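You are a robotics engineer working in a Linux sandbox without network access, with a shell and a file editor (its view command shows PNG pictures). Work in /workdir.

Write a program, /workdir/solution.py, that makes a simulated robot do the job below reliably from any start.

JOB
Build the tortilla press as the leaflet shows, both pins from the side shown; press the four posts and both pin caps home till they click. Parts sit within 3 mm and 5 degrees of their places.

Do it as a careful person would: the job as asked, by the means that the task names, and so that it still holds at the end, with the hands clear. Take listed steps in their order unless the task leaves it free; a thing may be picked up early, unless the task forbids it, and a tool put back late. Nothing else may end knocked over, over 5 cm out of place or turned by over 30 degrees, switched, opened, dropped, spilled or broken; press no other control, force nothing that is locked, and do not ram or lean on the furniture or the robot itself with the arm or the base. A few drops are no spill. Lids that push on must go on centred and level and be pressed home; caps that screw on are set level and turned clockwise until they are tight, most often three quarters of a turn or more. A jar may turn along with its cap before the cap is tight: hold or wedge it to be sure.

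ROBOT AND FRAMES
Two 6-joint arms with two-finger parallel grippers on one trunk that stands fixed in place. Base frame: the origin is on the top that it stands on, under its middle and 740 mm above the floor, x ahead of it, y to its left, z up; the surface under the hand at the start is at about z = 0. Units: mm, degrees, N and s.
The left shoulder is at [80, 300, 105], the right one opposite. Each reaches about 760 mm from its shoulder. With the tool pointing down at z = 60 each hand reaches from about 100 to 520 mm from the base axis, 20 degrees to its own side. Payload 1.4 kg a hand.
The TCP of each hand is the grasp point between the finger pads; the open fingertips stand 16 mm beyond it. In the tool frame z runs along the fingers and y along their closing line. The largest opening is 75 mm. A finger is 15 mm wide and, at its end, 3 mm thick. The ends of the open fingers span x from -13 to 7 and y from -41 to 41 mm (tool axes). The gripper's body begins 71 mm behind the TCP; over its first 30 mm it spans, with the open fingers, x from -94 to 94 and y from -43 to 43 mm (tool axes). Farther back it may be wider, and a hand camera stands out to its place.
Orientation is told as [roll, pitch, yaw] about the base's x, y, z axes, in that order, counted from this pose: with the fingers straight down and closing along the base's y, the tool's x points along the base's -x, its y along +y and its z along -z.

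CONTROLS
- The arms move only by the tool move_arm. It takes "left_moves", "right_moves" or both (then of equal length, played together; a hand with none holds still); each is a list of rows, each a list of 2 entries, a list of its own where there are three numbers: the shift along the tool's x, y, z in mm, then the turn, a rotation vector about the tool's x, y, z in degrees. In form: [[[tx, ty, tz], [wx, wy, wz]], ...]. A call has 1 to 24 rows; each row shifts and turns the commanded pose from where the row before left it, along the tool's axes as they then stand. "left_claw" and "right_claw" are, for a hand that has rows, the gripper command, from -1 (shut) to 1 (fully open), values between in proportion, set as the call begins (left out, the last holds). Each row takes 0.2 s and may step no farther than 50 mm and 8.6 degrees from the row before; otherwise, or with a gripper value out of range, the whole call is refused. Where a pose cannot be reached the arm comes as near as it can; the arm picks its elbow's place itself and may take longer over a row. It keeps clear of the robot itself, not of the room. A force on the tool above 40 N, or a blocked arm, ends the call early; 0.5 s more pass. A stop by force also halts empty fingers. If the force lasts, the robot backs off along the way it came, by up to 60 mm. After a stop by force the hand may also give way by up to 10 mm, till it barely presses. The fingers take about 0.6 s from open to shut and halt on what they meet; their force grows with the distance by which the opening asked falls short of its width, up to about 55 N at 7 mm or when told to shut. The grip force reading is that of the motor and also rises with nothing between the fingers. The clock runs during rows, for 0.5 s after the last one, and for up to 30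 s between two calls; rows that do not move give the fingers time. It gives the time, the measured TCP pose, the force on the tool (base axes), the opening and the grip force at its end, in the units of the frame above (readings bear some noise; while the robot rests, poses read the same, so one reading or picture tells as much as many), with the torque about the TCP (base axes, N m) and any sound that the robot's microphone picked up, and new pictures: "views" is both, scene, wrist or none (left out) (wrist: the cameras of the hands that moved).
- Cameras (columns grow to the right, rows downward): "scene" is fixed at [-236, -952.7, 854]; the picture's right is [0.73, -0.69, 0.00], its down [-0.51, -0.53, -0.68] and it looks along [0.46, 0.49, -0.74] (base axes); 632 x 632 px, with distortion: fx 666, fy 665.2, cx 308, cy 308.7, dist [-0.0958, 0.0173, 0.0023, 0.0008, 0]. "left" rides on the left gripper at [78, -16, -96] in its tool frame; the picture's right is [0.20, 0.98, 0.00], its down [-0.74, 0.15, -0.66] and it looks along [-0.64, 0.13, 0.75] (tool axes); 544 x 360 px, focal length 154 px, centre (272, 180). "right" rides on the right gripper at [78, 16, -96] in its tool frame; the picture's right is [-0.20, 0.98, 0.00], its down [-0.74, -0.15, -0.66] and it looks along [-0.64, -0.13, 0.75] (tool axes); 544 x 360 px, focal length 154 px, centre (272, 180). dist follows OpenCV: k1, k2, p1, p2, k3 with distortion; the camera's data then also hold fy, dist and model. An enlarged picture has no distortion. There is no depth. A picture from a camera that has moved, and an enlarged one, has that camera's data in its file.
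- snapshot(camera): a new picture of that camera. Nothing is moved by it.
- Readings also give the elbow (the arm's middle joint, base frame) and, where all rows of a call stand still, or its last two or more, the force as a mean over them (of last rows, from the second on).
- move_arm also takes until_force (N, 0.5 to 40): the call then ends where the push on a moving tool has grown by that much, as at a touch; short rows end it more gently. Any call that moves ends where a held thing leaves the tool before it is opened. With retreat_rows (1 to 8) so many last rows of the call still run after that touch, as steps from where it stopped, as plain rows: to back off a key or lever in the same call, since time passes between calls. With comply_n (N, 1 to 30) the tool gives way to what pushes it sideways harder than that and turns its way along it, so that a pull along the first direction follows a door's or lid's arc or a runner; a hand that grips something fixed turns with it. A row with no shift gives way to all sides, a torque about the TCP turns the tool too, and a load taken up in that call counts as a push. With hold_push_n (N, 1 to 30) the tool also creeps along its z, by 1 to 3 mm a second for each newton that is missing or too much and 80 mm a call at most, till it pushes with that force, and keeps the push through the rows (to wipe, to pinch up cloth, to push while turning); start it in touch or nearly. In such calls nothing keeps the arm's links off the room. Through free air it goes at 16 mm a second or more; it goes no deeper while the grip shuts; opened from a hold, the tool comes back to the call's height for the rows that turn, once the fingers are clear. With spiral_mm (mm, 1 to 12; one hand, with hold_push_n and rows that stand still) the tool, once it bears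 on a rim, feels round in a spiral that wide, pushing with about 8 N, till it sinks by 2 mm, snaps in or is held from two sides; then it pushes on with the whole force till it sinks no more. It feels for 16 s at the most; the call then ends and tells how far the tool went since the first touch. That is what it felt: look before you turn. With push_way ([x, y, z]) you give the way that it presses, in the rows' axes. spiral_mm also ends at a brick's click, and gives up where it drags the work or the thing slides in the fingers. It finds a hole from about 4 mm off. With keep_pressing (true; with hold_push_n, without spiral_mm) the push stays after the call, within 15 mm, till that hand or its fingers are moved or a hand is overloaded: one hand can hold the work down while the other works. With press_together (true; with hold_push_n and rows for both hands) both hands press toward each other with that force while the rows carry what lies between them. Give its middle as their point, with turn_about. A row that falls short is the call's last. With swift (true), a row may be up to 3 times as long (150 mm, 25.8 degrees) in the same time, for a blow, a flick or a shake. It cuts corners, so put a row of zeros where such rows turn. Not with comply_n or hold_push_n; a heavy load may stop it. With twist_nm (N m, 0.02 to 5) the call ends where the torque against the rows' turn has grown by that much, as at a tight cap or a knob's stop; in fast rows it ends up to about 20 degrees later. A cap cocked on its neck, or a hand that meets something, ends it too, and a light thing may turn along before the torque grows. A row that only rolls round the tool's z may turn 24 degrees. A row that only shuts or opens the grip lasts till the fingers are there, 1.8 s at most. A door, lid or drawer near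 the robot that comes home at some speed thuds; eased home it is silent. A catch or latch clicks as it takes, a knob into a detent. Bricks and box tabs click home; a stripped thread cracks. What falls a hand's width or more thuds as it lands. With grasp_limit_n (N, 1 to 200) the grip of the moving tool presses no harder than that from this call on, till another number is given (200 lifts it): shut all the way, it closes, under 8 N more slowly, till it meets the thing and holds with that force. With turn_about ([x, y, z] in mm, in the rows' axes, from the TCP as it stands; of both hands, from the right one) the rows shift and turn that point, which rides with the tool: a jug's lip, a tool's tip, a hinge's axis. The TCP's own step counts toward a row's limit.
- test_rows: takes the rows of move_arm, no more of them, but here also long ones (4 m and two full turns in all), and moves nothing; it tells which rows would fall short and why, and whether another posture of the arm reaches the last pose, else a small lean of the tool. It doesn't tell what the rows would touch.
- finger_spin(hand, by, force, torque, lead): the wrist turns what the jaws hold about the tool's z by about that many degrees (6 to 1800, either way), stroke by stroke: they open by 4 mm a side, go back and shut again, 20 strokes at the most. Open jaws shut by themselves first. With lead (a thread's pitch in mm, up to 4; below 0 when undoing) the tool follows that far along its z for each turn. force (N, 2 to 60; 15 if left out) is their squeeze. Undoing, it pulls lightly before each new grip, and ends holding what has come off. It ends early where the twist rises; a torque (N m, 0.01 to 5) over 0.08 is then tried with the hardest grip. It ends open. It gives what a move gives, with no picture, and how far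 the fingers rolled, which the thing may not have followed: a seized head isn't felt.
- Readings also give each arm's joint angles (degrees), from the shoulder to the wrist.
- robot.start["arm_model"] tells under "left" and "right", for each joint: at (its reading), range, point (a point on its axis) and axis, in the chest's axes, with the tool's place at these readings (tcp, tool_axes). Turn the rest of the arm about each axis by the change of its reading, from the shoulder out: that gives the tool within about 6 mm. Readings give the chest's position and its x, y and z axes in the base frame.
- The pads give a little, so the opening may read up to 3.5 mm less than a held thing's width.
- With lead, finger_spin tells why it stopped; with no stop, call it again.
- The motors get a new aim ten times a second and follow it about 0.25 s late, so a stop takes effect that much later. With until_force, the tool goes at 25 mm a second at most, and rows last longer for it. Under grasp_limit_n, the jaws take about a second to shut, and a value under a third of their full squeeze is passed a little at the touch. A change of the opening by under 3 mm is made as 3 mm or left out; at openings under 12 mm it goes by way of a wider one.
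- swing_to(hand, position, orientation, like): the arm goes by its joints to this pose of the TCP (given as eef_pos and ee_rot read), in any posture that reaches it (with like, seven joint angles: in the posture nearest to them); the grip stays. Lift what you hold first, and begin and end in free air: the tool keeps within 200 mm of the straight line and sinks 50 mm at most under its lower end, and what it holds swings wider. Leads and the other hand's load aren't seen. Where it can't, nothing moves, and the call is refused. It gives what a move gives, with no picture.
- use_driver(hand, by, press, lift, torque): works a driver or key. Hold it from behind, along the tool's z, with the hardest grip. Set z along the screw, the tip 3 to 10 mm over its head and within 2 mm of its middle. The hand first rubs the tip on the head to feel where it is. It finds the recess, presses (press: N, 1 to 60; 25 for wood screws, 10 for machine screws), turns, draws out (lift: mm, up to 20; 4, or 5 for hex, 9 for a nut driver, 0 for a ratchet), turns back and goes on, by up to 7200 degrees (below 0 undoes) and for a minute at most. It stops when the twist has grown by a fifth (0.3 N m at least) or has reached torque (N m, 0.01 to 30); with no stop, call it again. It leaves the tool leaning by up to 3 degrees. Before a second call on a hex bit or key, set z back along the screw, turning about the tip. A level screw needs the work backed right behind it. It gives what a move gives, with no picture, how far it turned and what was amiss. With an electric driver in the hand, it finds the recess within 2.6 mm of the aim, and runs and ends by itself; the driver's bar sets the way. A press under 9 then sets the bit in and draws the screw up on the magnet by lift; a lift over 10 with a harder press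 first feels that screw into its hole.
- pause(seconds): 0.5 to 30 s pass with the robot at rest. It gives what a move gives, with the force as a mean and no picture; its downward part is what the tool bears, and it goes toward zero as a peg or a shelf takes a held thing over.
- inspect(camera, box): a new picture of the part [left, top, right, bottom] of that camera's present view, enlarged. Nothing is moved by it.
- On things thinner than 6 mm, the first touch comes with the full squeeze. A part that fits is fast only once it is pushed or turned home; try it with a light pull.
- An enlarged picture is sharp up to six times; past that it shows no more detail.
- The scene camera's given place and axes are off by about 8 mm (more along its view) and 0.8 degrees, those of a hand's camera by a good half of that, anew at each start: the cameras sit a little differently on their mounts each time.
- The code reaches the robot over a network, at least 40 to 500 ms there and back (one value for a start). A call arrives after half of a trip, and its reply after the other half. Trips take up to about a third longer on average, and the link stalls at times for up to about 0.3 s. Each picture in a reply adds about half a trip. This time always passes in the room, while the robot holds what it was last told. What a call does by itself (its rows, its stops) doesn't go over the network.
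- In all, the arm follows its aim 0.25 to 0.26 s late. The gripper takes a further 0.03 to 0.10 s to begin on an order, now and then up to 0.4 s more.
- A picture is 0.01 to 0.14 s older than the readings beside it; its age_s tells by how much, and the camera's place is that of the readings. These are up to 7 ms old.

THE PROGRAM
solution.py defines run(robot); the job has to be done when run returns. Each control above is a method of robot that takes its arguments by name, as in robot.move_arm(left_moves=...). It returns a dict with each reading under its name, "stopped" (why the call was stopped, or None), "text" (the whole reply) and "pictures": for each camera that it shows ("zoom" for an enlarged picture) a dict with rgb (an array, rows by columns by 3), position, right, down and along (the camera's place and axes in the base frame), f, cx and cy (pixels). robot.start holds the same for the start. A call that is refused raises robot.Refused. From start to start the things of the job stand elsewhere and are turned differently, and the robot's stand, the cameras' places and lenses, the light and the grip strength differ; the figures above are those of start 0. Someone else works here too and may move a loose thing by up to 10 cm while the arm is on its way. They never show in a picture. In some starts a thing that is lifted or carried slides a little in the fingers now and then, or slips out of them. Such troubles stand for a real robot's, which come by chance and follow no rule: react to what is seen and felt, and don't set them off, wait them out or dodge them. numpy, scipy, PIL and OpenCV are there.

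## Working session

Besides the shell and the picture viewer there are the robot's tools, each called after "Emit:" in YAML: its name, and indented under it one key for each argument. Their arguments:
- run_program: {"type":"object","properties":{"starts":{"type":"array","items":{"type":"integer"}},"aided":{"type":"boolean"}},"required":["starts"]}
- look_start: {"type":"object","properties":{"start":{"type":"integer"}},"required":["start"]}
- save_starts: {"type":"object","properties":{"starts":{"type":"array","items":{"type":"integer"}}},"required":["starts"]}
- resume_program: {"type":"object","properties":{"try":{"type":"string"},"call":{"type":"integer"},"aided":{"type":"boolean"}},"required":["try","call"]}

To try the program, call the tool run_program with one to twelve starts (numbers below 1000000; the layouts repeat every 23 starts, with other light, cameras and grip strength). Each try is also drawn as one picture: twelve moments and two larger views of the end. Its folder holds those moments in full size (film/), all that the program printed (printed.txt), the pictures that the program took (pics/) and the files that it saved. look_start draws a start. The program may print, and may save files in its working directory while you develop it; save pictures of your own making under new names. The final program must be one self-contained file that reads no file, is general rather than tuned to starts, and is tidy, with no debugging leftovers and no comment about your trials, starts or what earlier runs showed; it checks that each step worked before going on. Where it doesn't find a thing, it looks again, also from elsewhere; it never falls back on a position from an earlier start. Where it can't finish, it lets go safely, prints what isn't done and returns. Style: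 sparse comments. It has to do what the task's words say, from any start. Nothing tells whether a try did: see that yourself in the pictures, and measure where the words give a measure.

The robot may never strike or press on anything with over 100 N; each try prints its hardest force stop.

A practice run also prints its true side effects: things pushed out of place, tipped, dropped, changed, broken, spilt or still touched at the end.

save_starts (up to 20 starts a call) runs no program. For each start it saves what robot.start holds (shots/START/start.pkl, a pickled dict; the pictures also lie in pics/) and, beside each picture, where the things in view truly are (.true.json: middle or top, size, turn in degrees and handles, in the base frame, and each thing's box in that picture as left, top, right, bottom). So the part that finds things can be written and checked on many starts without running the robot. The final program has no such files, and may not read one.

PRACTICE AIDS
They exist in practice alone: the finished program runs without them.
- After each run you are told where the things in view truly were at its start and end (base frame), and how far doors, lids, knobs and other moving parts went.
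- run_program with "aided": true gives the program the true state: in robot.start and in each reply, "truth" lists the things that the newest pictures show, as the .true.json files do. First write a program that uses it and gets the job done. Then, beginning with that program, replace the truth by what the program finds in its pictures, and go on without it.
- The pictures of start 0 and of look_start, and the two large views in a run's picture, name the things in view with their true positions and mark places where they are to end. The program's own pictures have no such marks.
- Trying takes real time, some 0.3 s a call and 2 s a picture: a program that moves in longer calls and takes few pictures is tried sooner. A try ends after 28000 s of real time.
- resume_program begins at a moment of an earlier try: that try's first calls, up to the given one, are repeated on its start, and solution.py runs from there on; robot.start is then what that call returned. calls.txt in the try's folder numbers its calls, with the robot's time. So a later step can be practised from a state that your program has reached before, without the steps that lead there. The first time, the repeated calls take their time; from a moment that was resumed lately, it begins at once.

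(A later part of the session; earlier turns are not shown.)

View /workdir/dev/all0.jpg

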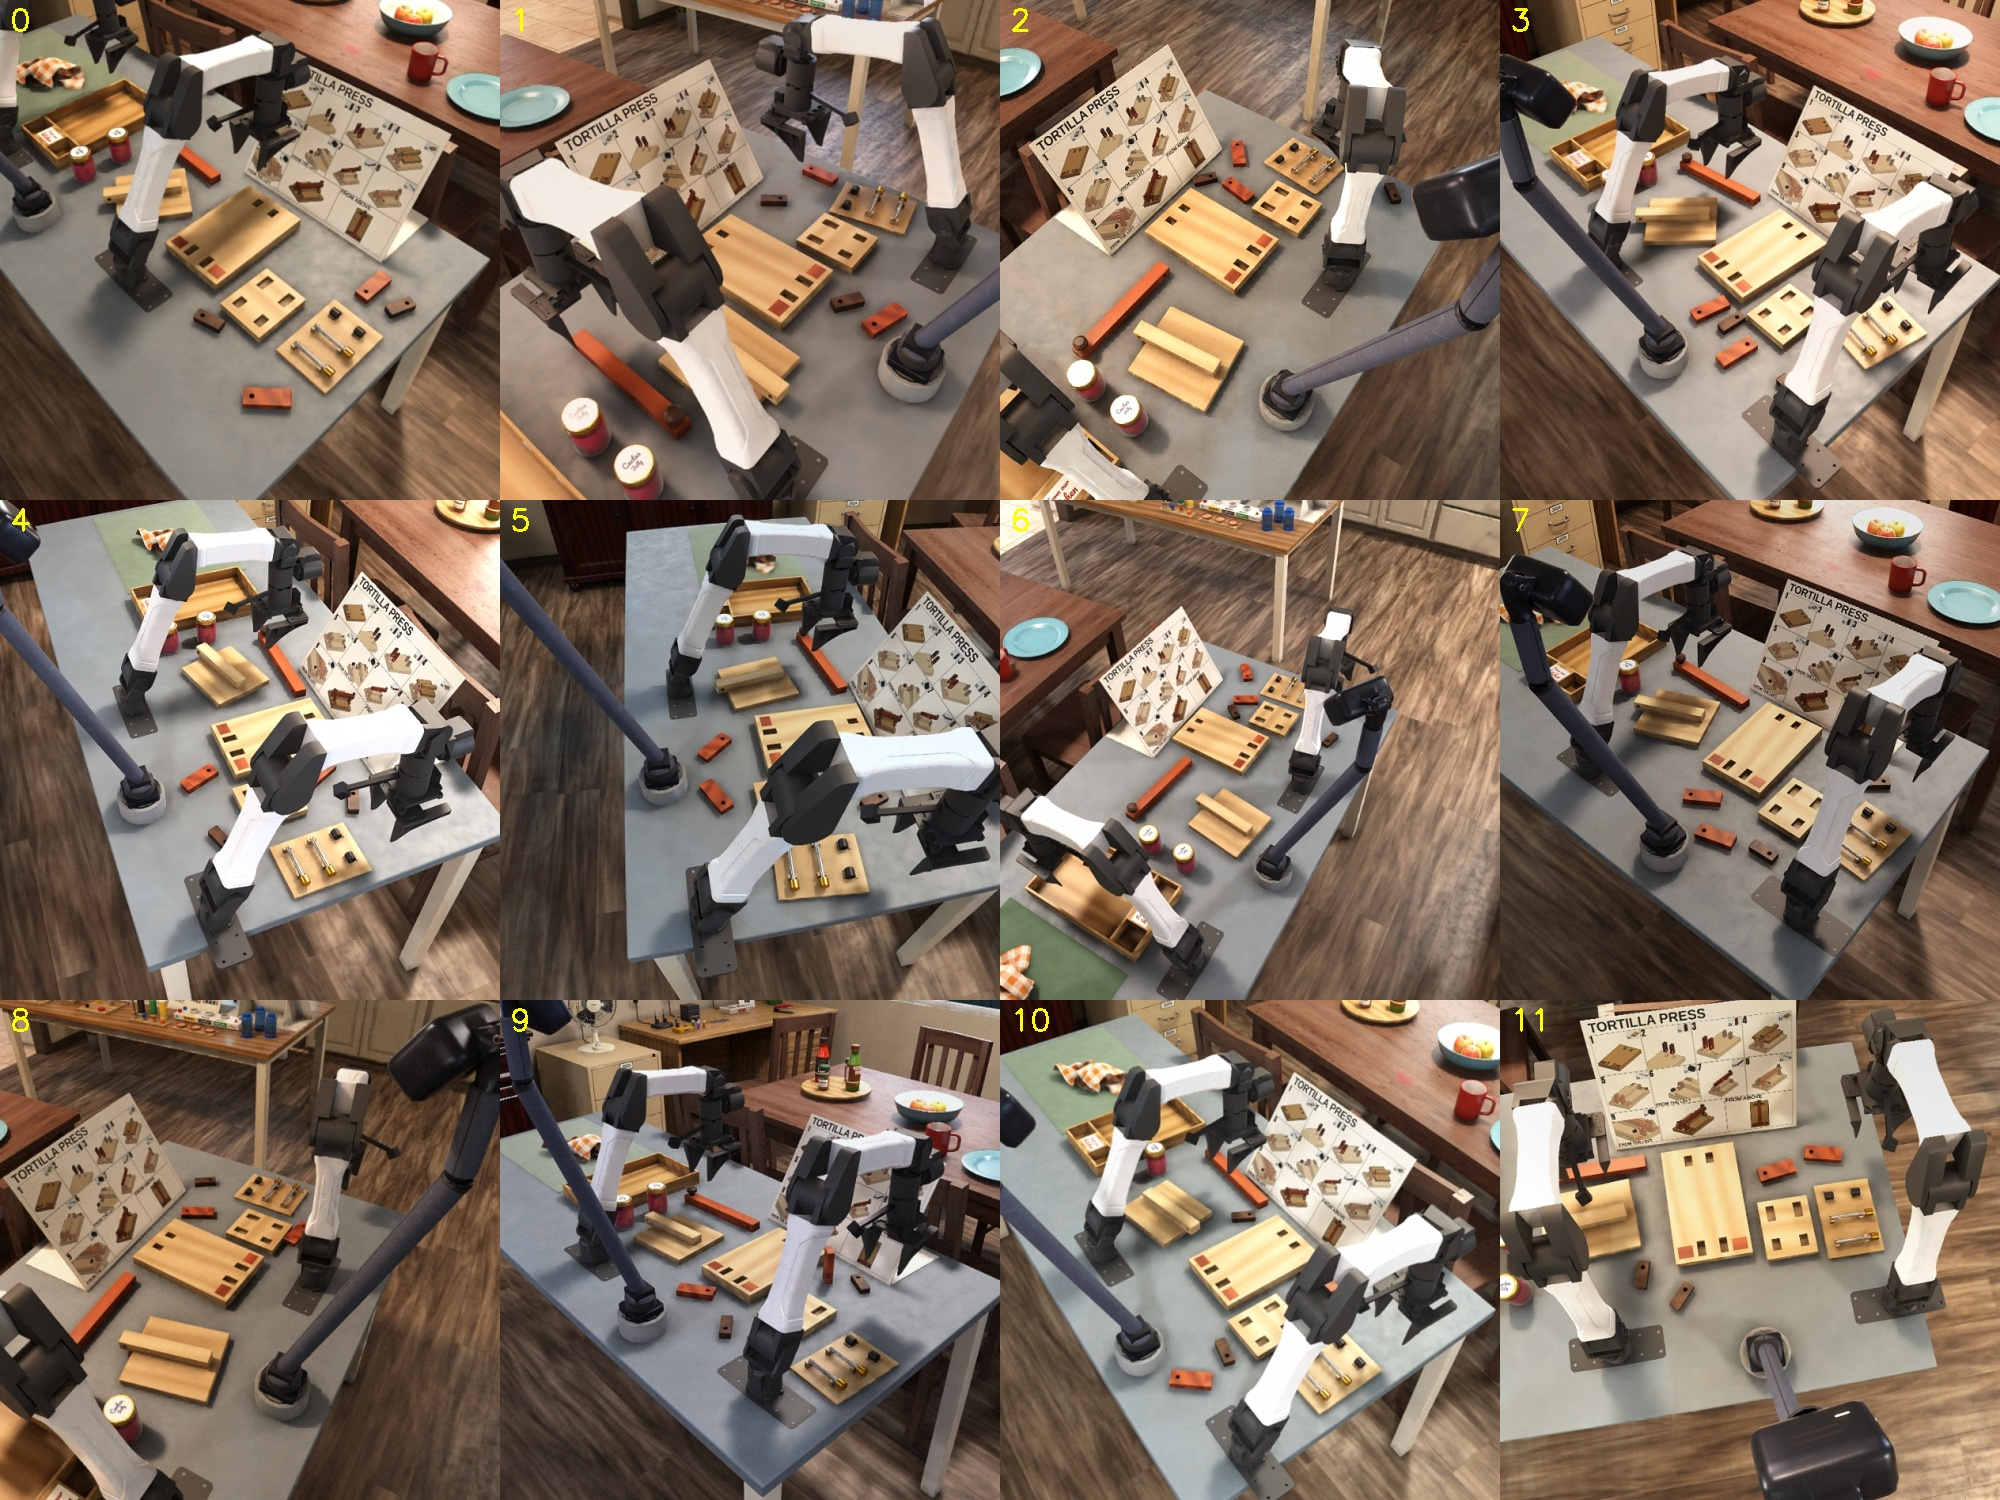

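View /workdir/dev/all1.jpg

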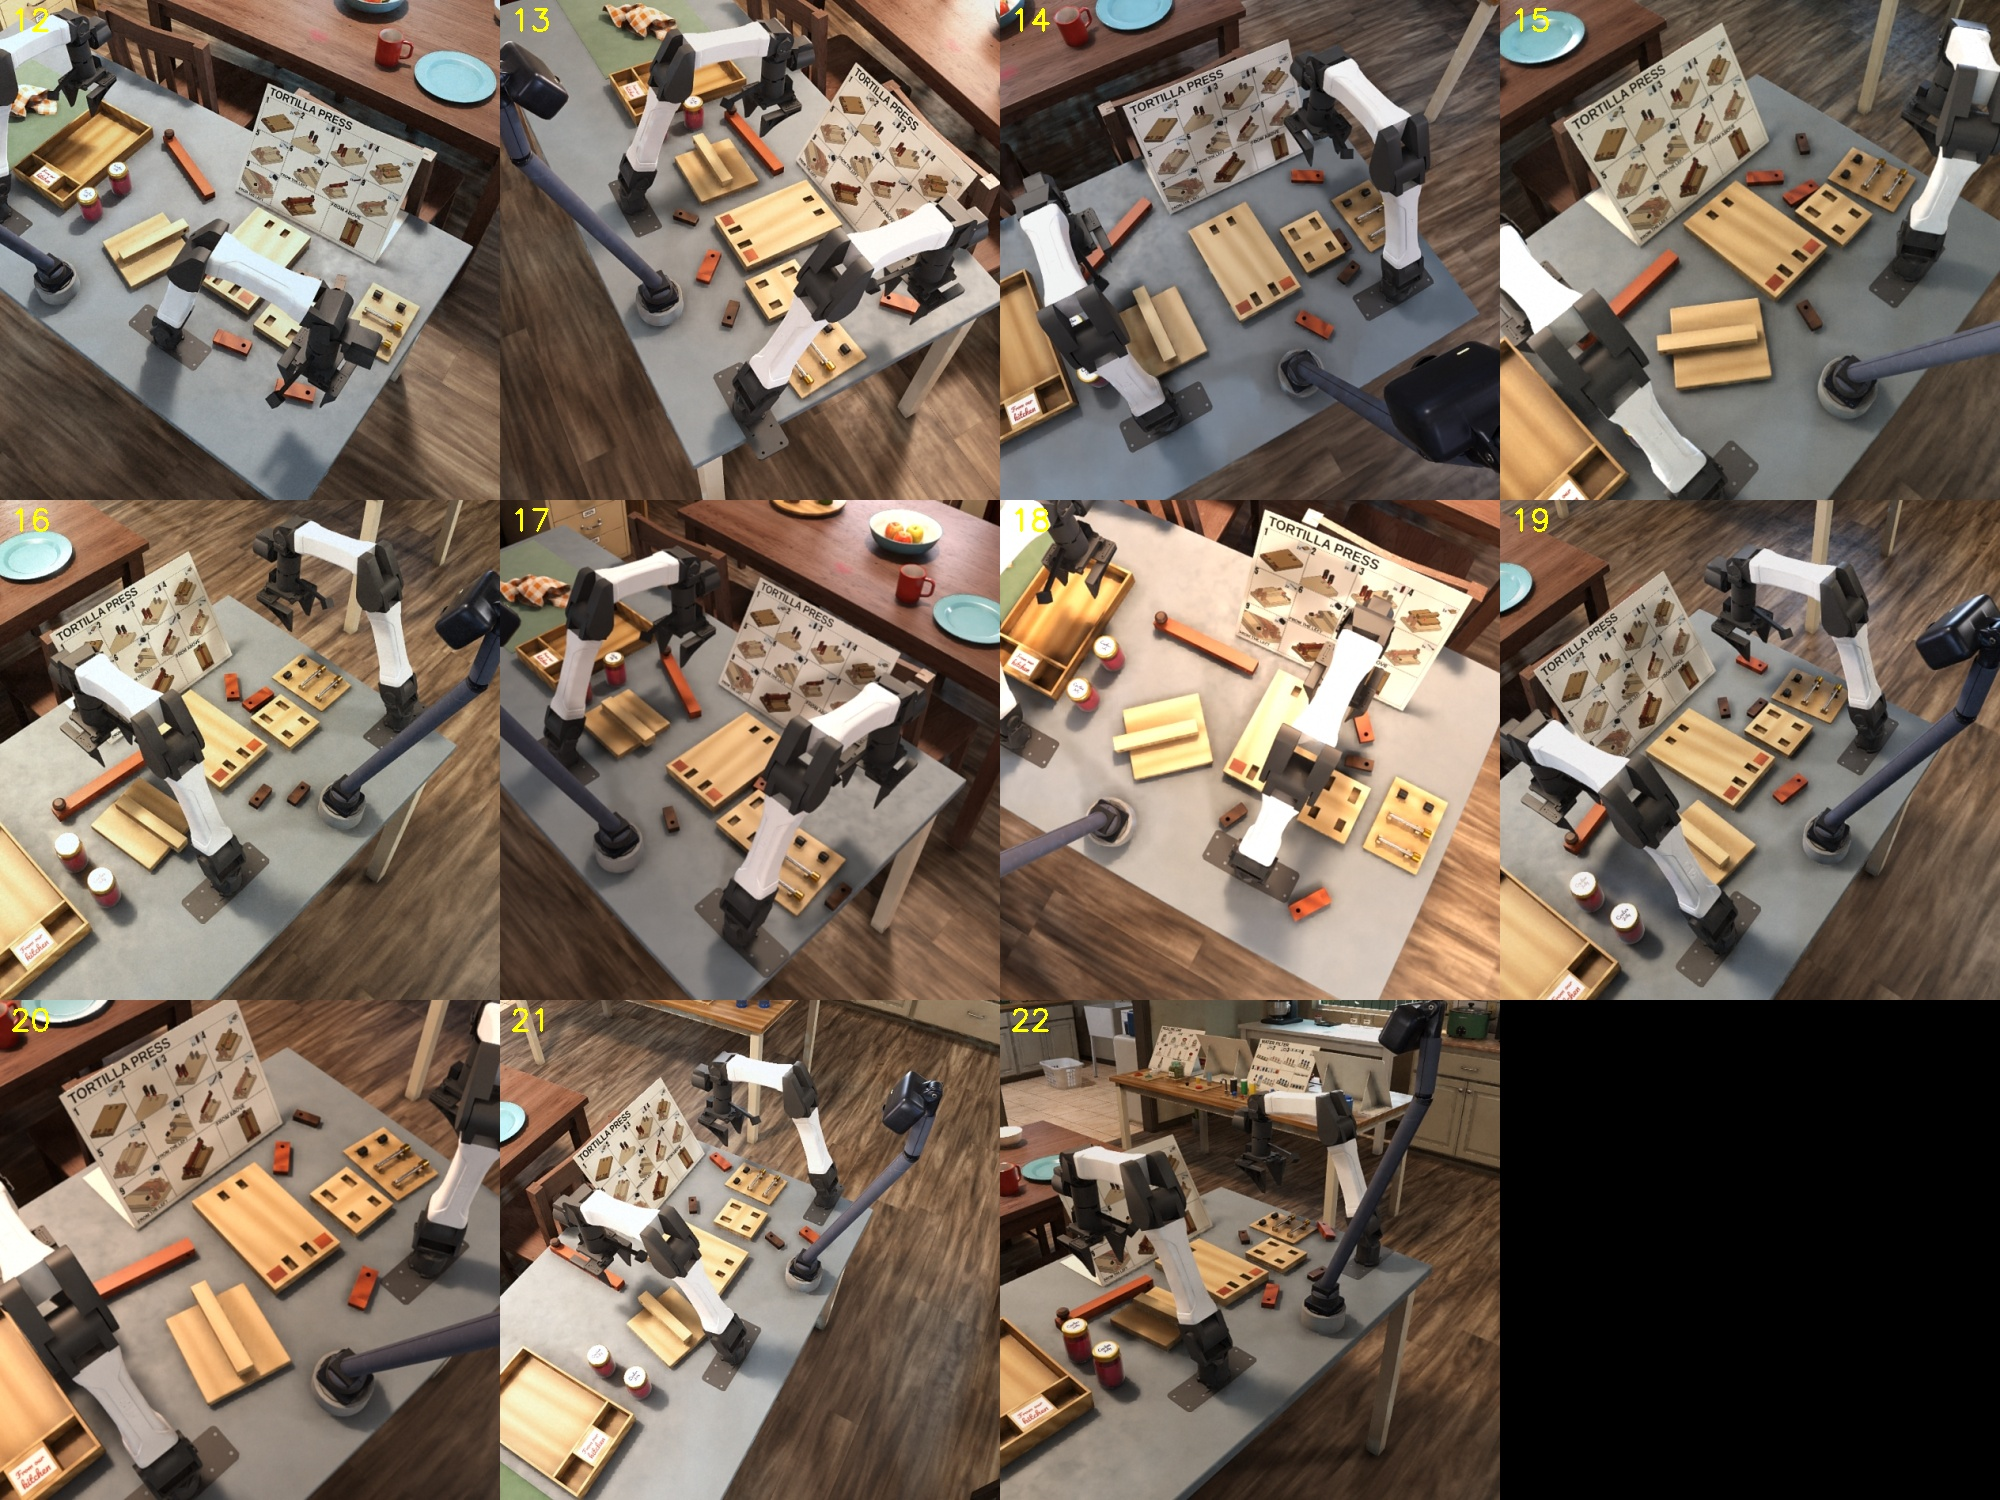

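```bash
cd /workdir; cat > /tmp/lay2.py <<'E'
import json,pickle,numpy as np
for s in range(23):
    T={}
    seen=set()
    for c in ['scene','left','right']:
        for t in json.load(open(f'shots/{s}/pics/000_{c}.true.json'))['things']:
            k=(t['name'],tuple(t['centre']))
            if k in seen: continue
            seen.add(k); T.setdefault(t['name'],[]).append(t)
    d=pickle.load(open(f'shots/{s}/start.pkl','rb'))
    f=lambda n:' '.join(f"({int(t['centre'][0])},{int(t['centre'][1])},{int(t['yaw'])})" for t in T.get(n,[]))
    print(s,'B',f('press base'),'L',f('press lid'),'V',f('press lever'),'R',f('post rack'),'PB',f('pin board'),'s',f('short post'),'t',f('tall post'),'lf',f('tortilla press leaflet'), '' if abs(d['right_eef_pos'][0]-400)<10 else d['right_eef_pos'])
E
python3 /tmp/lay2.py
cat > solution.py <<'E'
import numpy as np, cv2
def run(robot):
    k=632/500
    for i,b in enumerate([[80,0,305,150],[80,15,195,80],[185,5,300,70],[85,65,200,150],[185,55,305,140]]):
        r=robot.inspect(camera='scene',box=[int(v*k) for v in b])
        p=r['pictures']['zoom']
        print({a:(b if a!='rgb' else b.shape) for a,b in p.items()})
    print(r['text'])
    print(r.keys())
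E
```

```text
0 B (289,-369,-88) L (225,-131,58) V (389,-70,-2) R (205,-545,-90) PB  s (398,-738,159) (102,-501,-73) t (69,-693,-45) (402,-669,-1) lf (559,-427,-89) 
1 B (345,-28,-92) L (233,165,87) V (350,296,88) R (255,-195,-90) PB (252,-350,-79) s (157,-69,-125) (440,-227,37) t (84,-74,-108) (410,-376,179) lf (601,-72,-88) 
2 B (346,-217,-91) L (221,40,-82) V (384,34,-1) R (255,-395,-90) PB (300,-545,-96) s (70,-591,-46) (475,-356,54) t (385,-374,171) (461,-478,131) lf  [158.3, -538.5, 131.6]
3 B (345,71,-93) L (271,305,48) V (449,351,8) R (255,-95,-90) PB (369,-254,-101) s (134,-226,86) (157,-29,176) t (113,-94,174) (148,30,-12) lf (605,22,-92) 
4 B (340,70,-90) L (307,336,15) V (466,318,-1) R (255,-95,-90) PB (293,-262,-90) s (423,-159,-117) (125,-147,108) t (136,21,-161) (389,-65,-156) lf (599,78,-90) 
5 B (359,68,-91) L (251,283,99) V (456,343,9) R (255,-95,-90) PB (278,-243,-96) s (435,-125,-163) t (123,84,-141) (107,-52,117) lf (604,40,-90) 
6 B (358,-328,-92) L (189,-80,-98) V (417,-81,-7) R (255,-495,-90) PB (276,-650,-88) s (390,-463,-38) (57,-504,-103) t (452,-659,-51) (382,-532,-151) lf  [86.3, -642.5, 131.8]
7 B (357,23,-88) L (306,275,21) V (460,287,-4) R (255,-145,-90) PB (284,-302,-96) s (123,-159,92) (433,-241,130) t (91,-58,-74) (153,35,-58) lf (612,-12,-91) 
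8 B (318,-221,-93) L (226,31,-76) V (418,27,3) R (241,-385,-92) PB (285,-545,-90) s (92,-468,106) (472,-502,35) t (416,-374,-152) (153,-425,-97) lf  [70.2, -570.5, 127.0]
9 B (343,-10,-89) L (265,243,6) V (436,264,5) R (255,-195,-90) PB (211,-361,-94) s (446,-213,-118) (122,-121,44) t (154,17,124) (410,-145,145) lf  
10 B (340,70,-90) L (256,321,-169) V (474,344,-1) R (255,-95,-90) PB (299,-255,-89) s (406,209,151) (145,-96,77) t (53,-113,-40) (426,-90,-1) lf (605,139,-90) 
11 B (340,70,-90) L (340,326,3) V (460,320,0) R (255,-95,-90) PB (257,-234,-90) s (204,227,165) (145,151,138) t (391,-98,-81) (415,-209,-104) lf (597,43,-91) 
12 B (340,-330,-90) L (219,-107,-110) V (485,0,-23) R (255,-495,-90) PB (377,-664,-87) s (398,-541,22) (372,-467,-83) t (119,-603,111) (130,-427,103) lf  [86.1, -642.4, 131.9]
13 B (340,70,-90) L (290,314,-2) V (425,349,2) R (255,-95,-90) PB (240,-265,-85) s (155,196,-51) (126,-93,45) t (469,-247,-49) (139,40,-137) lf (595,33,-89) 
14 B (297,-17,-89) L (242,235,-91) V (502,240,25) R (258,-190,-90) PB (254,-361,-88) s (148,-226,109) (227,-257,-60) t (425,-280,59) (79,-86,-148) lf (596,-124,-90) 
15 B (340,-130,-90) L (239,98,-39) V (426,146,3) R (255,-295,-90) PB (255,-445,-82) s (441,-419,141) (142,-71,160) t (347,-296,78) (437,-273,48) lf  [158.2, -539.7, 131.1]
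16 B (356,81,-88) L (271,330,98) V (427,331,-4) R (255,-95,-90) PB (300,-249,-89) s (150,102,-82) (93,37,96) t (432,-87,-40) (354,-104,-93) lf (609,39,-89) 
17 B (340,20,-90) L (233,284,180) V (429,313,-22) R (255,-145,-90) PB (236,-287,-85) s (129,-12,64) (247,-385,-179) t (443,-154,173) (346,-109,-75) lf (609,40,-89) 
18 B (337,-238,-90) L (211,1,41) V (450,24,0) R (255,-395,-90) PB  s (136,-219,-25) (361,-406,104) t (49,-442,-35) (445,-374,39) lf (606,-229,-89) 
19 B (340,-30,-90) L (222,167,-96) V (451,214,8) R (255,-195,-90) PB (255,-345,-84) s (410,-176,-43) (340,-224,89) t (445,-346,1) (138,-69,78) lf  
20 B (328,-121,-92) L (201,89,-103) V (410,144,-11) R (255,-295,-90) PB (273,-440,-95) s (485,-395,-158) (124,-436,91) t (435,-270,133) (102,-165,114) lf  [158.7, -539.1, 131.1]
21 B (300,93,88) L (249,313,-105) V (557,275,-93) R (255,-95,-90) PB (288,-258,-92) s (415,-71,125) (127,-74,162) t (438,-284,159) (32,-140,163) lf (602,-84,-89) 
22 B (334,31,-91) L (272,244,98) V (425,298,-3) R (255,-145,-90) PB (348,-294,-90) s (392,-165,141) (117,-147,81) t (231,-351,-128) (147,11,-60) lf (602,53,-87) 
```

Emit:
run_program:
  starts: [11]
  aided: true

```text
start 11: the program ran to its end; ended at 1 s after 5 calls; force stops 0; side effects: none; picture: runs/004_start11/film.png
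truly, at the start (base frame, mm): press base middle [340.0, 70.0, 14.0], turned -90.0 degrees; press lid middle [340.0, 326.0, 21.0], turned 3.0 degrees; press lever middle [460.0, 320.0, 25.0], turned 0.0 degrees; hinge pin middle [203.0, -237.0, 22.0], turned 0.0 degrees; hinge pin middle [258.0, -238.0, 22.0], turned 0.0 degrees; short post middle [204.0, 227.0, 8.0], turned 165.0 degrees; short post middle [145.0, 151.0, 8.0], turned 138.0 degrees; tall post middle [391.0, -98.0, 8.0], turned -81.0 degrees; tall post middle [415.0, -209.0, 8.0], turned -104.0 degrees; pin cap middle [311.0, -199.0, 17.0], turned 180.0 degrees; pin cap middle [310.0, -259.0, 17.0], turned 180.0 degrees; pin board middle [257.0, -234.0, 11.0], turned -90.0 degrees; cactus jelly jar middle [320.0, 495.0, 41.0], turned -90.0 degrees; post rack middle [255.0, -95.0, 10.0], turned -90.0 degrees; cactus jelly jar middle [210.0, 495.0, 41.0], turned -90.0 degrees; tortilla press leaflet middle [597.0, 43.0, 133.0], turned -91.0 degrees
truly, at the end (base frame, mm): press base middle [340.0, 70.0, 14.0], turned -90.0 degrees; press lid middle [340.0, 326.0, 21.0], turned 3.0 degrees; press lever middle [460.0, 320.0, 25.0], turned 0.0 degrees; hinge pin middle [203.0, -237.0, 22.0], turned 0.0 degrees; hinge pin middle [258.0, -238.0, 22.0], turned 0.0 degrees; short post middle [204.0, 227.0, 8.0], turned 165.0 degrees; short post middle [145.0, 151.0, 8.0], turned 138.0 degrees; tall post middle [391.0, -98.0, 8.0], turned -81.0 degrees; tall post middle [415.0, -209.0, 8.0], turned -104.0 degrees; pin cap middle [311.0, -199.0, 17.0], turned 180.0 degrees; pin cap middle [310.0, -259.0, 17.0], turned 180.0 degrees; pin board middle [257.0, -234.0, 11.0], turned -90.0 degrees; cactus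 jelly jar middle [320.0, 495.0, 41.0], turned -90.0 degrees; post rack middle [255.0, -95.0, 10.0], turned -90.0 degrees; cactus jelly jar middle [210.0, 495.0, 41.0], turned -90.0 degrees; tortilla press leaflet middle [597.0, 43.0, 133.0], turned -91.0 degrees
{'position': array([ -51.1,   51.4, 1059.7]), 'right': array([-0.1579, -0.9874,  0.    ]), 'down': array([-0.9546,  0.1527, -0.2559]), 'along': array([ 0.2527, -0.0404, -0.9667]), 'f': 1399.7, 'cx': 462.1, 'cy': 738.2, 'age_s': 0.072, 'rgb': (632, 632, 3)}
{'position': array([ -51.1,   51.4, 1059.7]), 'right': array([-0.1579, -0.9874,  0.    ]), 'down': array([-0.9546,  0.1527, -0.2559]), 'along': array([ 0.2527, -0.0404, -0.9667]), 'f': 2717.8, 'cx': 894.7, 'cy': 1386.2, 'age_s': 0.078, 'rgb': (632, 632, 3)}
{'position': array([ -51.1,   51.4, 1059.7]), 'right': array([-0.1579, -0.9874,  0.    ]), 'down': array([-0.9546,  0.1527, -0.2559]), 'along': array([ 0.2527, -0.0404, -0.9667]), 'f': 2744.5, 'cx': 325.2, 'cy': 1445.9, 'age_s': 0.095, 'rgb': (632, 632, 3)}
{'position': array([ -51.1,   51.4, 1059.7]), 'right': array([-0.1579, -0.9874,  0.    ]), 'down': array([-0.9546,  0.1527, -0.2559]), 'along': array([ 0.2527, -0.0404, -0.9667]), 'f': 2746.1, 'cx': 870.0, 'cy': 1062.2, 'age_s': 0.078, 'rgb': (632, 632, 3)}
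{'position': array([ -51.1,   51.4, 1059.7]), 'right': array([-0.1579, -0.9874,  0.    ]), 'down': array([-0.9546,  0.1527, -0.2559]), 'along': array([ 0.2527, -0.0404, -0.9667]), 'f': 2658.4, 'cx': 312.1, 'cy': 1088.8, 'age_s': 0.084, 'rgb': (632, 632, 3)}
4.09 times; it has an f, cx and cy of its own
dict_keys(['stopped', 'text', '4.09 times; it has an f, cx and cy of its own', 'truth', 'pictures'])
```

```bash
cd /workdir; ls runs runs/004_start11 runs/004_start11/pics; cat runs/004_start11/calls.txt; python3 -c "
import cv2,glob,numpy as np
f=sorted(glob.glob('runs/004_start11/pics/*zoom*.png'))
print(f)
i=[cv2.imread(x) for x in f]
cv2.imwrite('dev/leaf.jpg',np.vstack([np.hstack(i[1:3]),np.hstack(i[3:5])]),[1,92])
"
```

```text
runs:
002_start1
004_start11

runs/004_start11:
calls.txt
film
film.png
pics
printed.txt
solution.py

runs/004_start11/pics:
000_left.json
000_left.png
000_right.json
000_right.png
000_scene.json
000_scene.png
001_zoom.json
001_zoom.png
002_zoom.json
002_zoom.png
003_zoom.json
003_zoom.png
004_zoom.json
004_zoom.png
005_zoom.json
005_zoom.png
1 0.1 s inspect
2 0.2 s inspect
3 0.4 s inspect
4 0.5 s inspect
5 0.7 s inspect
['runs/004_start11/pics/001_zoom.png', 'runs/004_start11/pics/002_zoom.png', 'runs/004_start11/pics/003_zoom.png', 'runs/004_start11/pics/004_zoom.png', 'runs/004_start11/pics/005_zoom.png']
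```

View /workdir/dev/leaf.jpg

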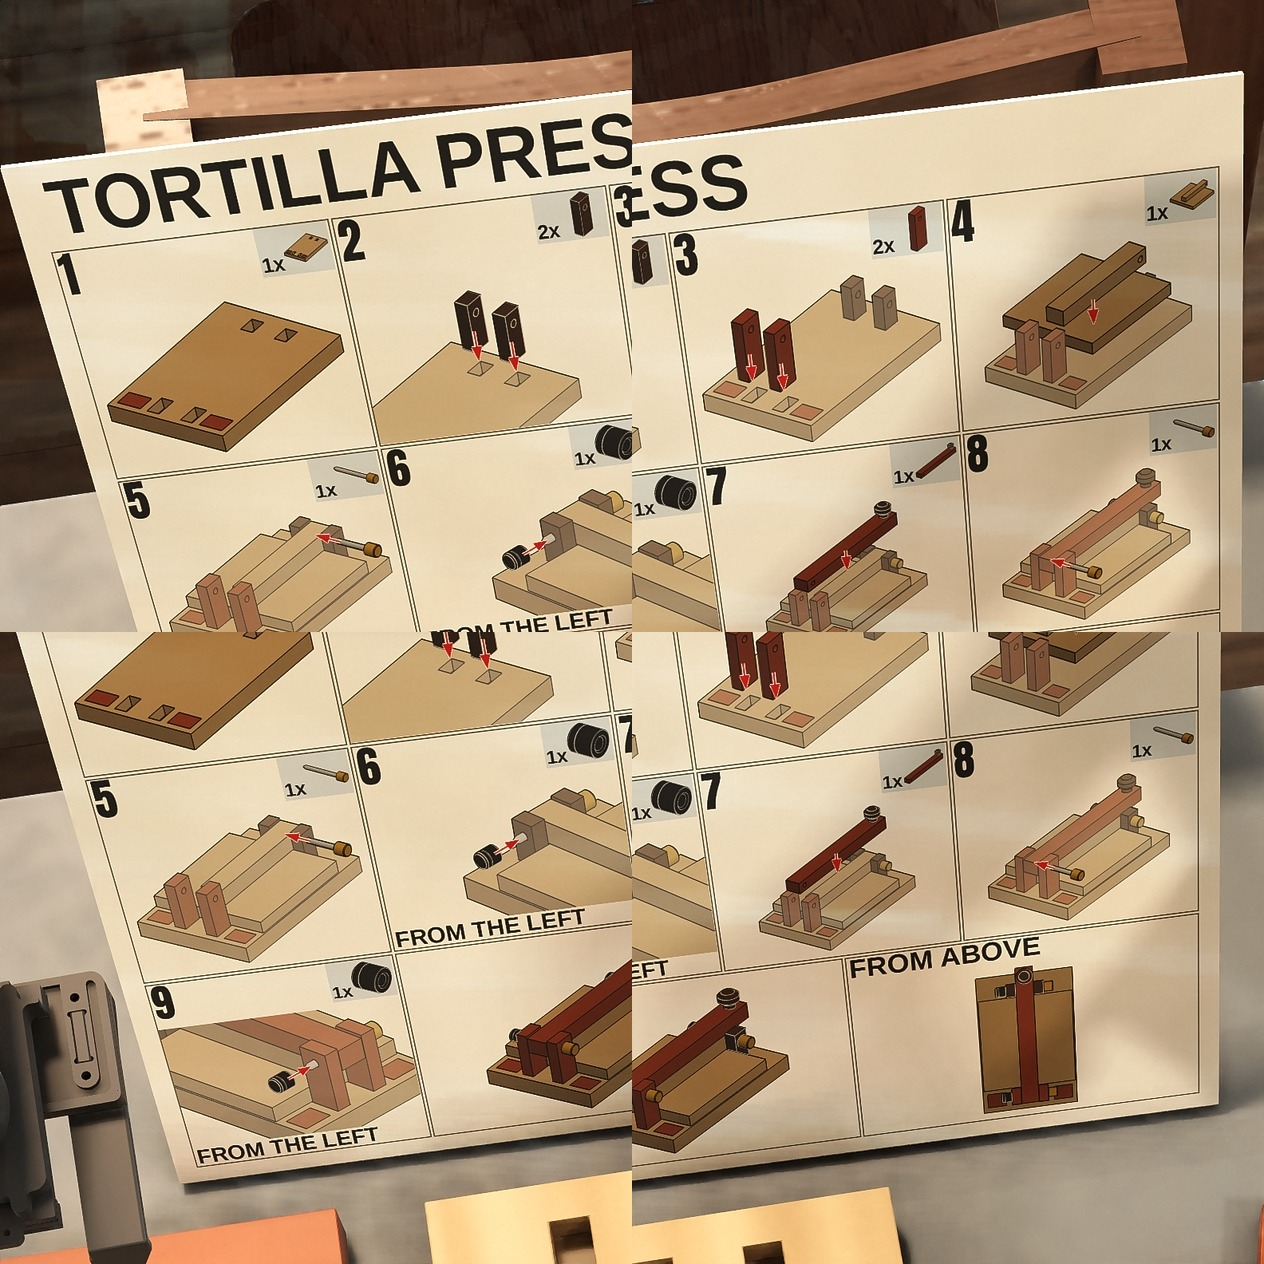

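```bash
cd /workdir
cp /tmp/lay2.py dev/
cat > solution.py <<'E'
import numpy as np, cv2, pickle
def proj(p,X):
    d=np.array(X,float)-p['position']
    x=d@p['right']/(d@p['along']); y=d@p['down']/(d@p['along'])
    k=p.get('dist',[0]*5); r2=x*x+y*y
    s=1+k[0]*r2+k[1]*r2*r2
    return np.array([p['f']*x*s+p['cx'],p['f']*y*s+p['cy']]), d@p['along']
def run(robot):
    print(robot.start['truth'])
    p=robot.start['pictures']['scene']
    out=[]
    T=robot.start['truth']
    if isinstance(T,dict): T=T.get('things',T)
    for t in T:
        if 'jar' in t['name'] or 'crate' in t['name'] or 'leaf' in t['name']: continue
        u,d=proj(p,t['centre'])
        h=max(52,0.62*max(t['size'])*p['f']/d)
        r=robot.inspect(camera='scene',box=[int(max(0,u[0]-h)),int(max(0,u[1]-h)),int(min(632,u[0]+h)),int(min(632,u[1]+h))])
        out.append((t,r['pictures']['zoom']))
    pickle.dump(out,open('zooms.pkl','wb'))
E
```

```text
(no output)
```

Emit:
run_program:
  starts: [11,20]
  aided: true

```text
start 11: the program ran to its end; ended at 2 s after 13 calls; force stops 0; side effects: none; picture: runs/005_start11/film.png
truly, at the start (base frame, mm): press base middle [340.0, 70.0, 14.0], turned -90.0 degrees; press lid middle [340.0, 326.0, 21.0], turned 3.0 degrees; press lever middle [460.0, 320.0, 25.0], turned 0.0 degrees; hinge pin middle [203.0, -237.0, 22.0], turned 0.0 degrees; hinge pin middle [258.0, -238.0, 22.0], turned 0.0 degrees; short post middle [204.0, 227.0, 8.0], turned 165.0 degrees; short post middle [145.0, 151.0, 8.0], turned 138.0 degrees; tall post middle [391.0, -98.0, 8.0], turned -81.0 degrees; tall post middle [415.0, -209.0, 8.0], turned -104.0 degrees; pin cap middle [311.0, -199.0, 17.0], turned 180.0 degrees; pin cap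 middle [310.0, -259.0, 17.0], turned 180.0 degrees; pin board middle [257.0, -234.0, 11.0], turned -90.0 degrees; cactus jelly jar middle [320.0, 495.0, 41.0], turned -90.0 degrees; post rack middle [255.0, -95.0, 10.0], turned -90.0 degrees; cactus jelly jar middle [210.0, 495.0, 41.0], turned -90.0 degrees; tortilla press leaflet middle [597.0, 43.0, 133.0], turned -91.0 degrees
truly, at the end (base frame, mm): press base middle [340.0, 70.0, 14.0], turned -90.0 degrees; press lid middle [340.0, 326.0, 21.0], turned 3.0 degrees; press lever middle [460.0, 320.0, 25.0], turned 0.0 degrees; hinge pin middle [203.0, -237.0, 22.0], turned 0.0 degrees; hinge pin middle [258.0, -238.0, 22.0], turned 0.0 degrees; short post middle [204.0, 227.0, 8.0], turned 165.0 degrees; short post middle [145.0, 151.0, 8.0], turned 138.0 degrees; tall post middle [391.0, -98.0, 8.0], turned -81.0 degrees; tall post middle [415.0, -209.0, 8.0], turned -104.0 degrees; pin cap middle [311.0, -199.0, 17.0], turned 180.0 degrees; pin cap middle [310.0, -259.0, 17.0], turned 180.0 degrees; pin board middle [257.0, -234.0, 11.0], turned -90.0 degrees; cactus jelly jar middle [320.0, 495.0, 41.0], turned -90.0 degrees; post rack middle [255.0, -95.0, 10.0], turned -90.0 degrees; cactus jelly jar middle [210.0, 495.0, 41.0], turned -90.0 degrees; tortilla press leaflet middle [597.0, 43.0, 133.0], turned -91.0 degrees
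[{'name': 'press base', 'centre': [340.0, 70.0, 14.0], 'size': [164.0, 260.0, 27.0], 'yaw': -90.0, 'tilt': 0, 'foot_top_z': [0.0, 27.0]}, {'name': 'press lid', 'centre': [340.0, 326.0, 21.0], 'size': [160.0, 199.0, 42.0], 'yaw': 3.0, 'tilt': 0, 'foot_top_z': [0.0, 42.0]}, {'name': 'press lever', 'centre': [460.0, 320.0, 25.0], 'size': [30.0, 261.0, 49.0], 'yaw': 0.0, 'tilt': 0, 'foot_top_z': [0.0, 49.0]}, {'name': 'hinge pin', 'centre': [203.0, -237.0, 22.0], 'size': [18.0, 18.0, 92.0], 'yaw': 0.0, 'tilt': 90, 'foot_top_z': [12.0, 32.0]}, {'name': 'hinge pin', 'centre': [258.0, -238.0, 22.0], 'size': [18.0, 18.0, 92.0], 'yaw': 0.0, 'tilt': 90, 'foot_top_z': [12.0, 32.0]}, {'name': 'short post', 'centre': [204.0, 227.0, 8.0], 'size': [16.0, 24.0, 60.0], 'yaw': 165.0, 'tilt': 90, 'foot_top_z': [0.0, 16.0]}, {'name': 'short post', 'centre': [145.0, 151.0, 8.0], 'size': [16.0, 24.0, 60.0], 'yaw': 138.0, 'tilt': 90, 'foot_top_z': [0.0, 16.0]}, {'name': 'tall post', 'centre': [391.0, -98.0, 8.0], 'size': [16.0, 32.0, 84.0], 'yaw': -81.0, 'tilt': 90, 'foot_top_z': [0.0, 16.0]}, {'name': 'tall post', 'centre': [415.0, -209.0, 8.0], 'size': [16.0, 32.0, 84.0], 'yaw': -104.0, 'tilt': 90, 'foot_top_z': [0.0, 16.0]}, {'name': 'pin cap', 'centre': [311.0, -199.0, 17.0], 'size': [18.0, 18.0, 18.0], 'yaw': 180.0, 'tilt': 90, 'foot_top_z': [6.0, 27.0]}, {'name': 'pin cap', 'centre': [310.0, -259.0, 17.0], 'size': [18.0, 18.0, 18.0], 'yaw': 180.0, 'tilt': 90, 'foot_top_z': [6.0, 27.0]}, {'name': 'pin board', 'centre': [257.0, -234.0, 11.0], 'size': [124.0, 170.0, 22.0], 'yaw': -90.0, 'tilt': 0, 'foot_top_z': [0.0, 22.0]}, {'name': 'cactus jelly jar', 'centre': [320.0, 495.0, 41.0], 'size': [56.0, 56.0, 82.0], 'yaw': -90.0, 'tilt': 0, 'foot_top_z': [0.0, 82.0]}, {'name': 'post rack', 'centre':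 [255.0, -95.0, 10.0], 'size': [110.0, 130.0, 20.0], 'yaw': -90.0, 'tilt': 0, 'foot_top_z': [0.0, 20.0]}, {'name': 'cactus jelly jar', 'centre': [210.0, 495.0, 41.0], 'size': [56.0, 56.0, 82.0], 'yaw': -90.0, 'tilt': 0, 'foot_top_z': [0.0, 82.0]}, {'name': 'tortilla press leaflet', 'centre': [597.0, 43.0, 133.0], 'size': [420.0, 193.0, 265.0], 'yaw': -91.0, 'tilt': 0, 'foot_top_z': [0.0, 265.0]}]

start 20: the program ran to its end; ended at 2 s after 13 calls; force stops 0; side effects: none; picture: runs/005_start20/film.png
truly, at the start (base frame, mm): press base middle [328.0, -121.0, 14.0], turned -92.0 degrees; press lid middle [201.0, 89.0, 21.0], turned -103.0 degrees; press lever middle [410.0, 144.0, 25.0], turned -11.0 degrees; hinge pin middle [218.0, -439.0, 22.0], turned -5.0 degrees; hinge pin middle [273.0, -444.0, 22.0], turned -5.0 degrees; short post middle [485.0, -395.0, 8.0], turned -158.0 degrees; short post middle [124.0, -436.0, 8.0], turned 91.0 degrees; tall post middle [435.0, -270.0, 8.0], turned 133.0 degrees; tall post middle [102.0, -165.0, 8.0], turned 114.0 degrees; pin cap middle [329.0, -410.0, 17.0], turned 175.0 degrees; pin cap middle [324.0, -469.0, 17.0], turned 175.0 degrees; cactus jelly jar middle [320.0, 295.0, 41.0], turned -90.0 degrees; pin board middle [273.0, -440.0, 11.0], turned -95.0 degrees; gift crate middle [347.0, 465.0, 20.0], turned -90.0 degrees; post rack middle [255.0, -295.0, 10.0], turned -90.0 degrees
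truly, at the end (base frame, mm): press base middle [328.0, -121.0, 14.0], turned -92.0 degrees; press lid middle [201.0, 89.0, 21.0], turned -103.0 degrees; press lever middle [410.0, 144.0, 25.0], turned -11.0 degrees; hinge pin middle [218.0, -439.0, 22.0], turned -5.0 degrees; hinge pin middle [273.0, -444.0, 22.0], turned -5.0 degrees; short post middle [485.0, -395.0, 8.0], turned -158.0 degrees; short post middle [124.0, -436.0, 8.0], turned 91.0 degrees; tall post middle [435.0, -270.0, 8.0], turned 133.0 degrees; tall post middle [102.0, -165.0, 8.0], turned 114.0 degrees; pin cap middle [329.0, -410.0, 17.0], turned 175.0 degrees; pin cap middle [324.0, -469.0, 17.0], turned 175.0 degrees; cactus jelly jar middle [320.0, 295.0, 41.0], turned -90.0 degrees; pin board middle [273.0, -440.0, 11.0], turned -95.0 degrees; gift crate middle [347.0, 465.0, 20.0], turned -90.0 degrees; post rack middle [255.0, -295.0, 10.0], turned -90.0 degrees
[{'name': 'press base', 'centre': [328.0, -121.0, 14.0], 'size': [164.0, 260.0, 27.0], 'yaw': -92.0, 'tilt': 0, 'foot_top_z': [0.0, 27.0]}, {'name': 'press lid', 'centre': [201.0, 89.0, 21.0], 'size': [160.0, 199.0, 42.0], 'yaw': -103.0, 'tilt': 0, 'foot_top_z': [0.0, 42.0]}, {'name': 'press lever', 'centre': [410.0, 144.0, 25.0], 'size': [30.0, 261.0, 49.0], 'yaw': -11.0, 'tilt': 0, 'foot_top_z': [0.0, 49.0]}, {'name': 'hinge pin', 'centre': [218.0, -439.0, 22.0], 'size': [18.0, 18.0, 92.0], 'yaw': -5.0, 'tilt': 90, 'foot_top_z': [12.0, 32.0]}, {'name': 'hinge pin', 'centre': [273.0, -444.0, 22.0], 'size': [18.0, 18.0, 92.0], 'yaw': -5.0, 'tilt': 90, 'foot_top_z': [12.0, 32.0]}, {'name': 'short post', 'centre': [485.0, -395.0, 8.0], 'size': [16.0, 24.0, 60.0], 'yaw': -158.0, 'tilt': 90, 'foot_top_z': [0.0, 16.0]}, {'name': 'short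 post', 'centre': [124.0, -436.0, 8.0], 'size': [16.0, 24.0, 60.0], 'yaw': 91.0, 'tilt': 90, 'foot_top_z': [0.0, 16.0]}, {'name': 'tall post', 'centre': [435.0, -270.0, 8.0], 'size': [16.0, 32.0, 84.0], 'yaw': 133.0, 'tilt': 90, 'foot_top_z': [0.0, 16.0]}, {'name': 'tall post', 'centre': [102.0, -165.0, 8.0], 'size': [16.0, 32.0, 84.0], 'yaw': 114.0, 'tilt': 90, 'foot_top_z': [0.0, 16.0]}, {'name': 'pin cap', 'centre': [329.0, -410.0, 17.0], 'size': [18.0, 18.0, 18.0], 'yaw': 175.0, 'tilt': 90, 'foot_top_z': [6.0, 27.0]}, {'name': 'pin cap', 'centre': [324.0, -469.0, 17.0], 'size': [18.0, 18.0, 18.0], 'yaw': 175.0, 'tilt': 90, 'foot_top_z': [6.0, 27.0]}, {'name': 'cactus jelly jar', 'centre': [320.0, 295.0, 41.0], 'size': [56.0, 56.0, 82.0], 'yaw': -90.0, 'tilt': 0, 'foot_top_z': [0.0, 82.0]}, {'name': 'pin board', 'centre': [273.0, -440.0, 11.0], 'size': [124.0, 170.0, 22.0], 'yaw': -95.0, 'tilt': 0, 'foot_top_z': [0.0, 22.0]}, {'name': 'gift crate', 'centre': [347.0, 465.0, 20.0], 'size': [208.0, 347.0, 40.0], 'yaw': -90.0, 'tilt': 0, 'foot_top_z': [0.0, 40.0]}, {'name': 'post rack', 'centre': [255.0, -295.0, 10.0], 'size': [110.0, 130.0, 20.0], 'yaw': -90.0, 'tilt': 0, 'foot_top_z': [0.0, 20.0]}]
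```

```bash
cd /workdir; python3 -c "
import cv2,pickle,numpy as np
for s,idx in ((11,[0,4,7,9,11,12]),(20,[0,1,2,4,5,9])):
    z=pickle.load(open(f'runs/005_start{s}/zooms.pkl','rb'))
    print([(i,t['name'],p['rgb'].shape) for i,(t,p) in enumerate(z) if i in idx])
    i=[cv2.resize(z[k][1]['rgb'][:,:,::-1],(632,632)) for k in idx]
    cv2.imwrite(f'dev/z{s}.jpg',np.vstack([np.hstack(i[:3]),np.hstack(i[3:])]),[1,92])
"
```

```text
[(0, 'press base', (632, 632, 3)), (4, 'hinge pin', (632, 632, 3)), (7, 'tall post', (632, 632, 3)), (9, 'pin cap', (632, 632, 3)), (11, 'pin board', (632, 632, 3)), (12, 'post rack', (632, 632, 3))]
[(0, 'press base', (632, 632, 3)), (1, 'press lid', (632, 632, 3)), (2, 'press lever', (632, 632, 3)), (4, 'hinge pin', (632, 632, 3)), (5, 'short post', (632, 632, 3)), (9, 'pin cap', (632, 632, 3))]
```

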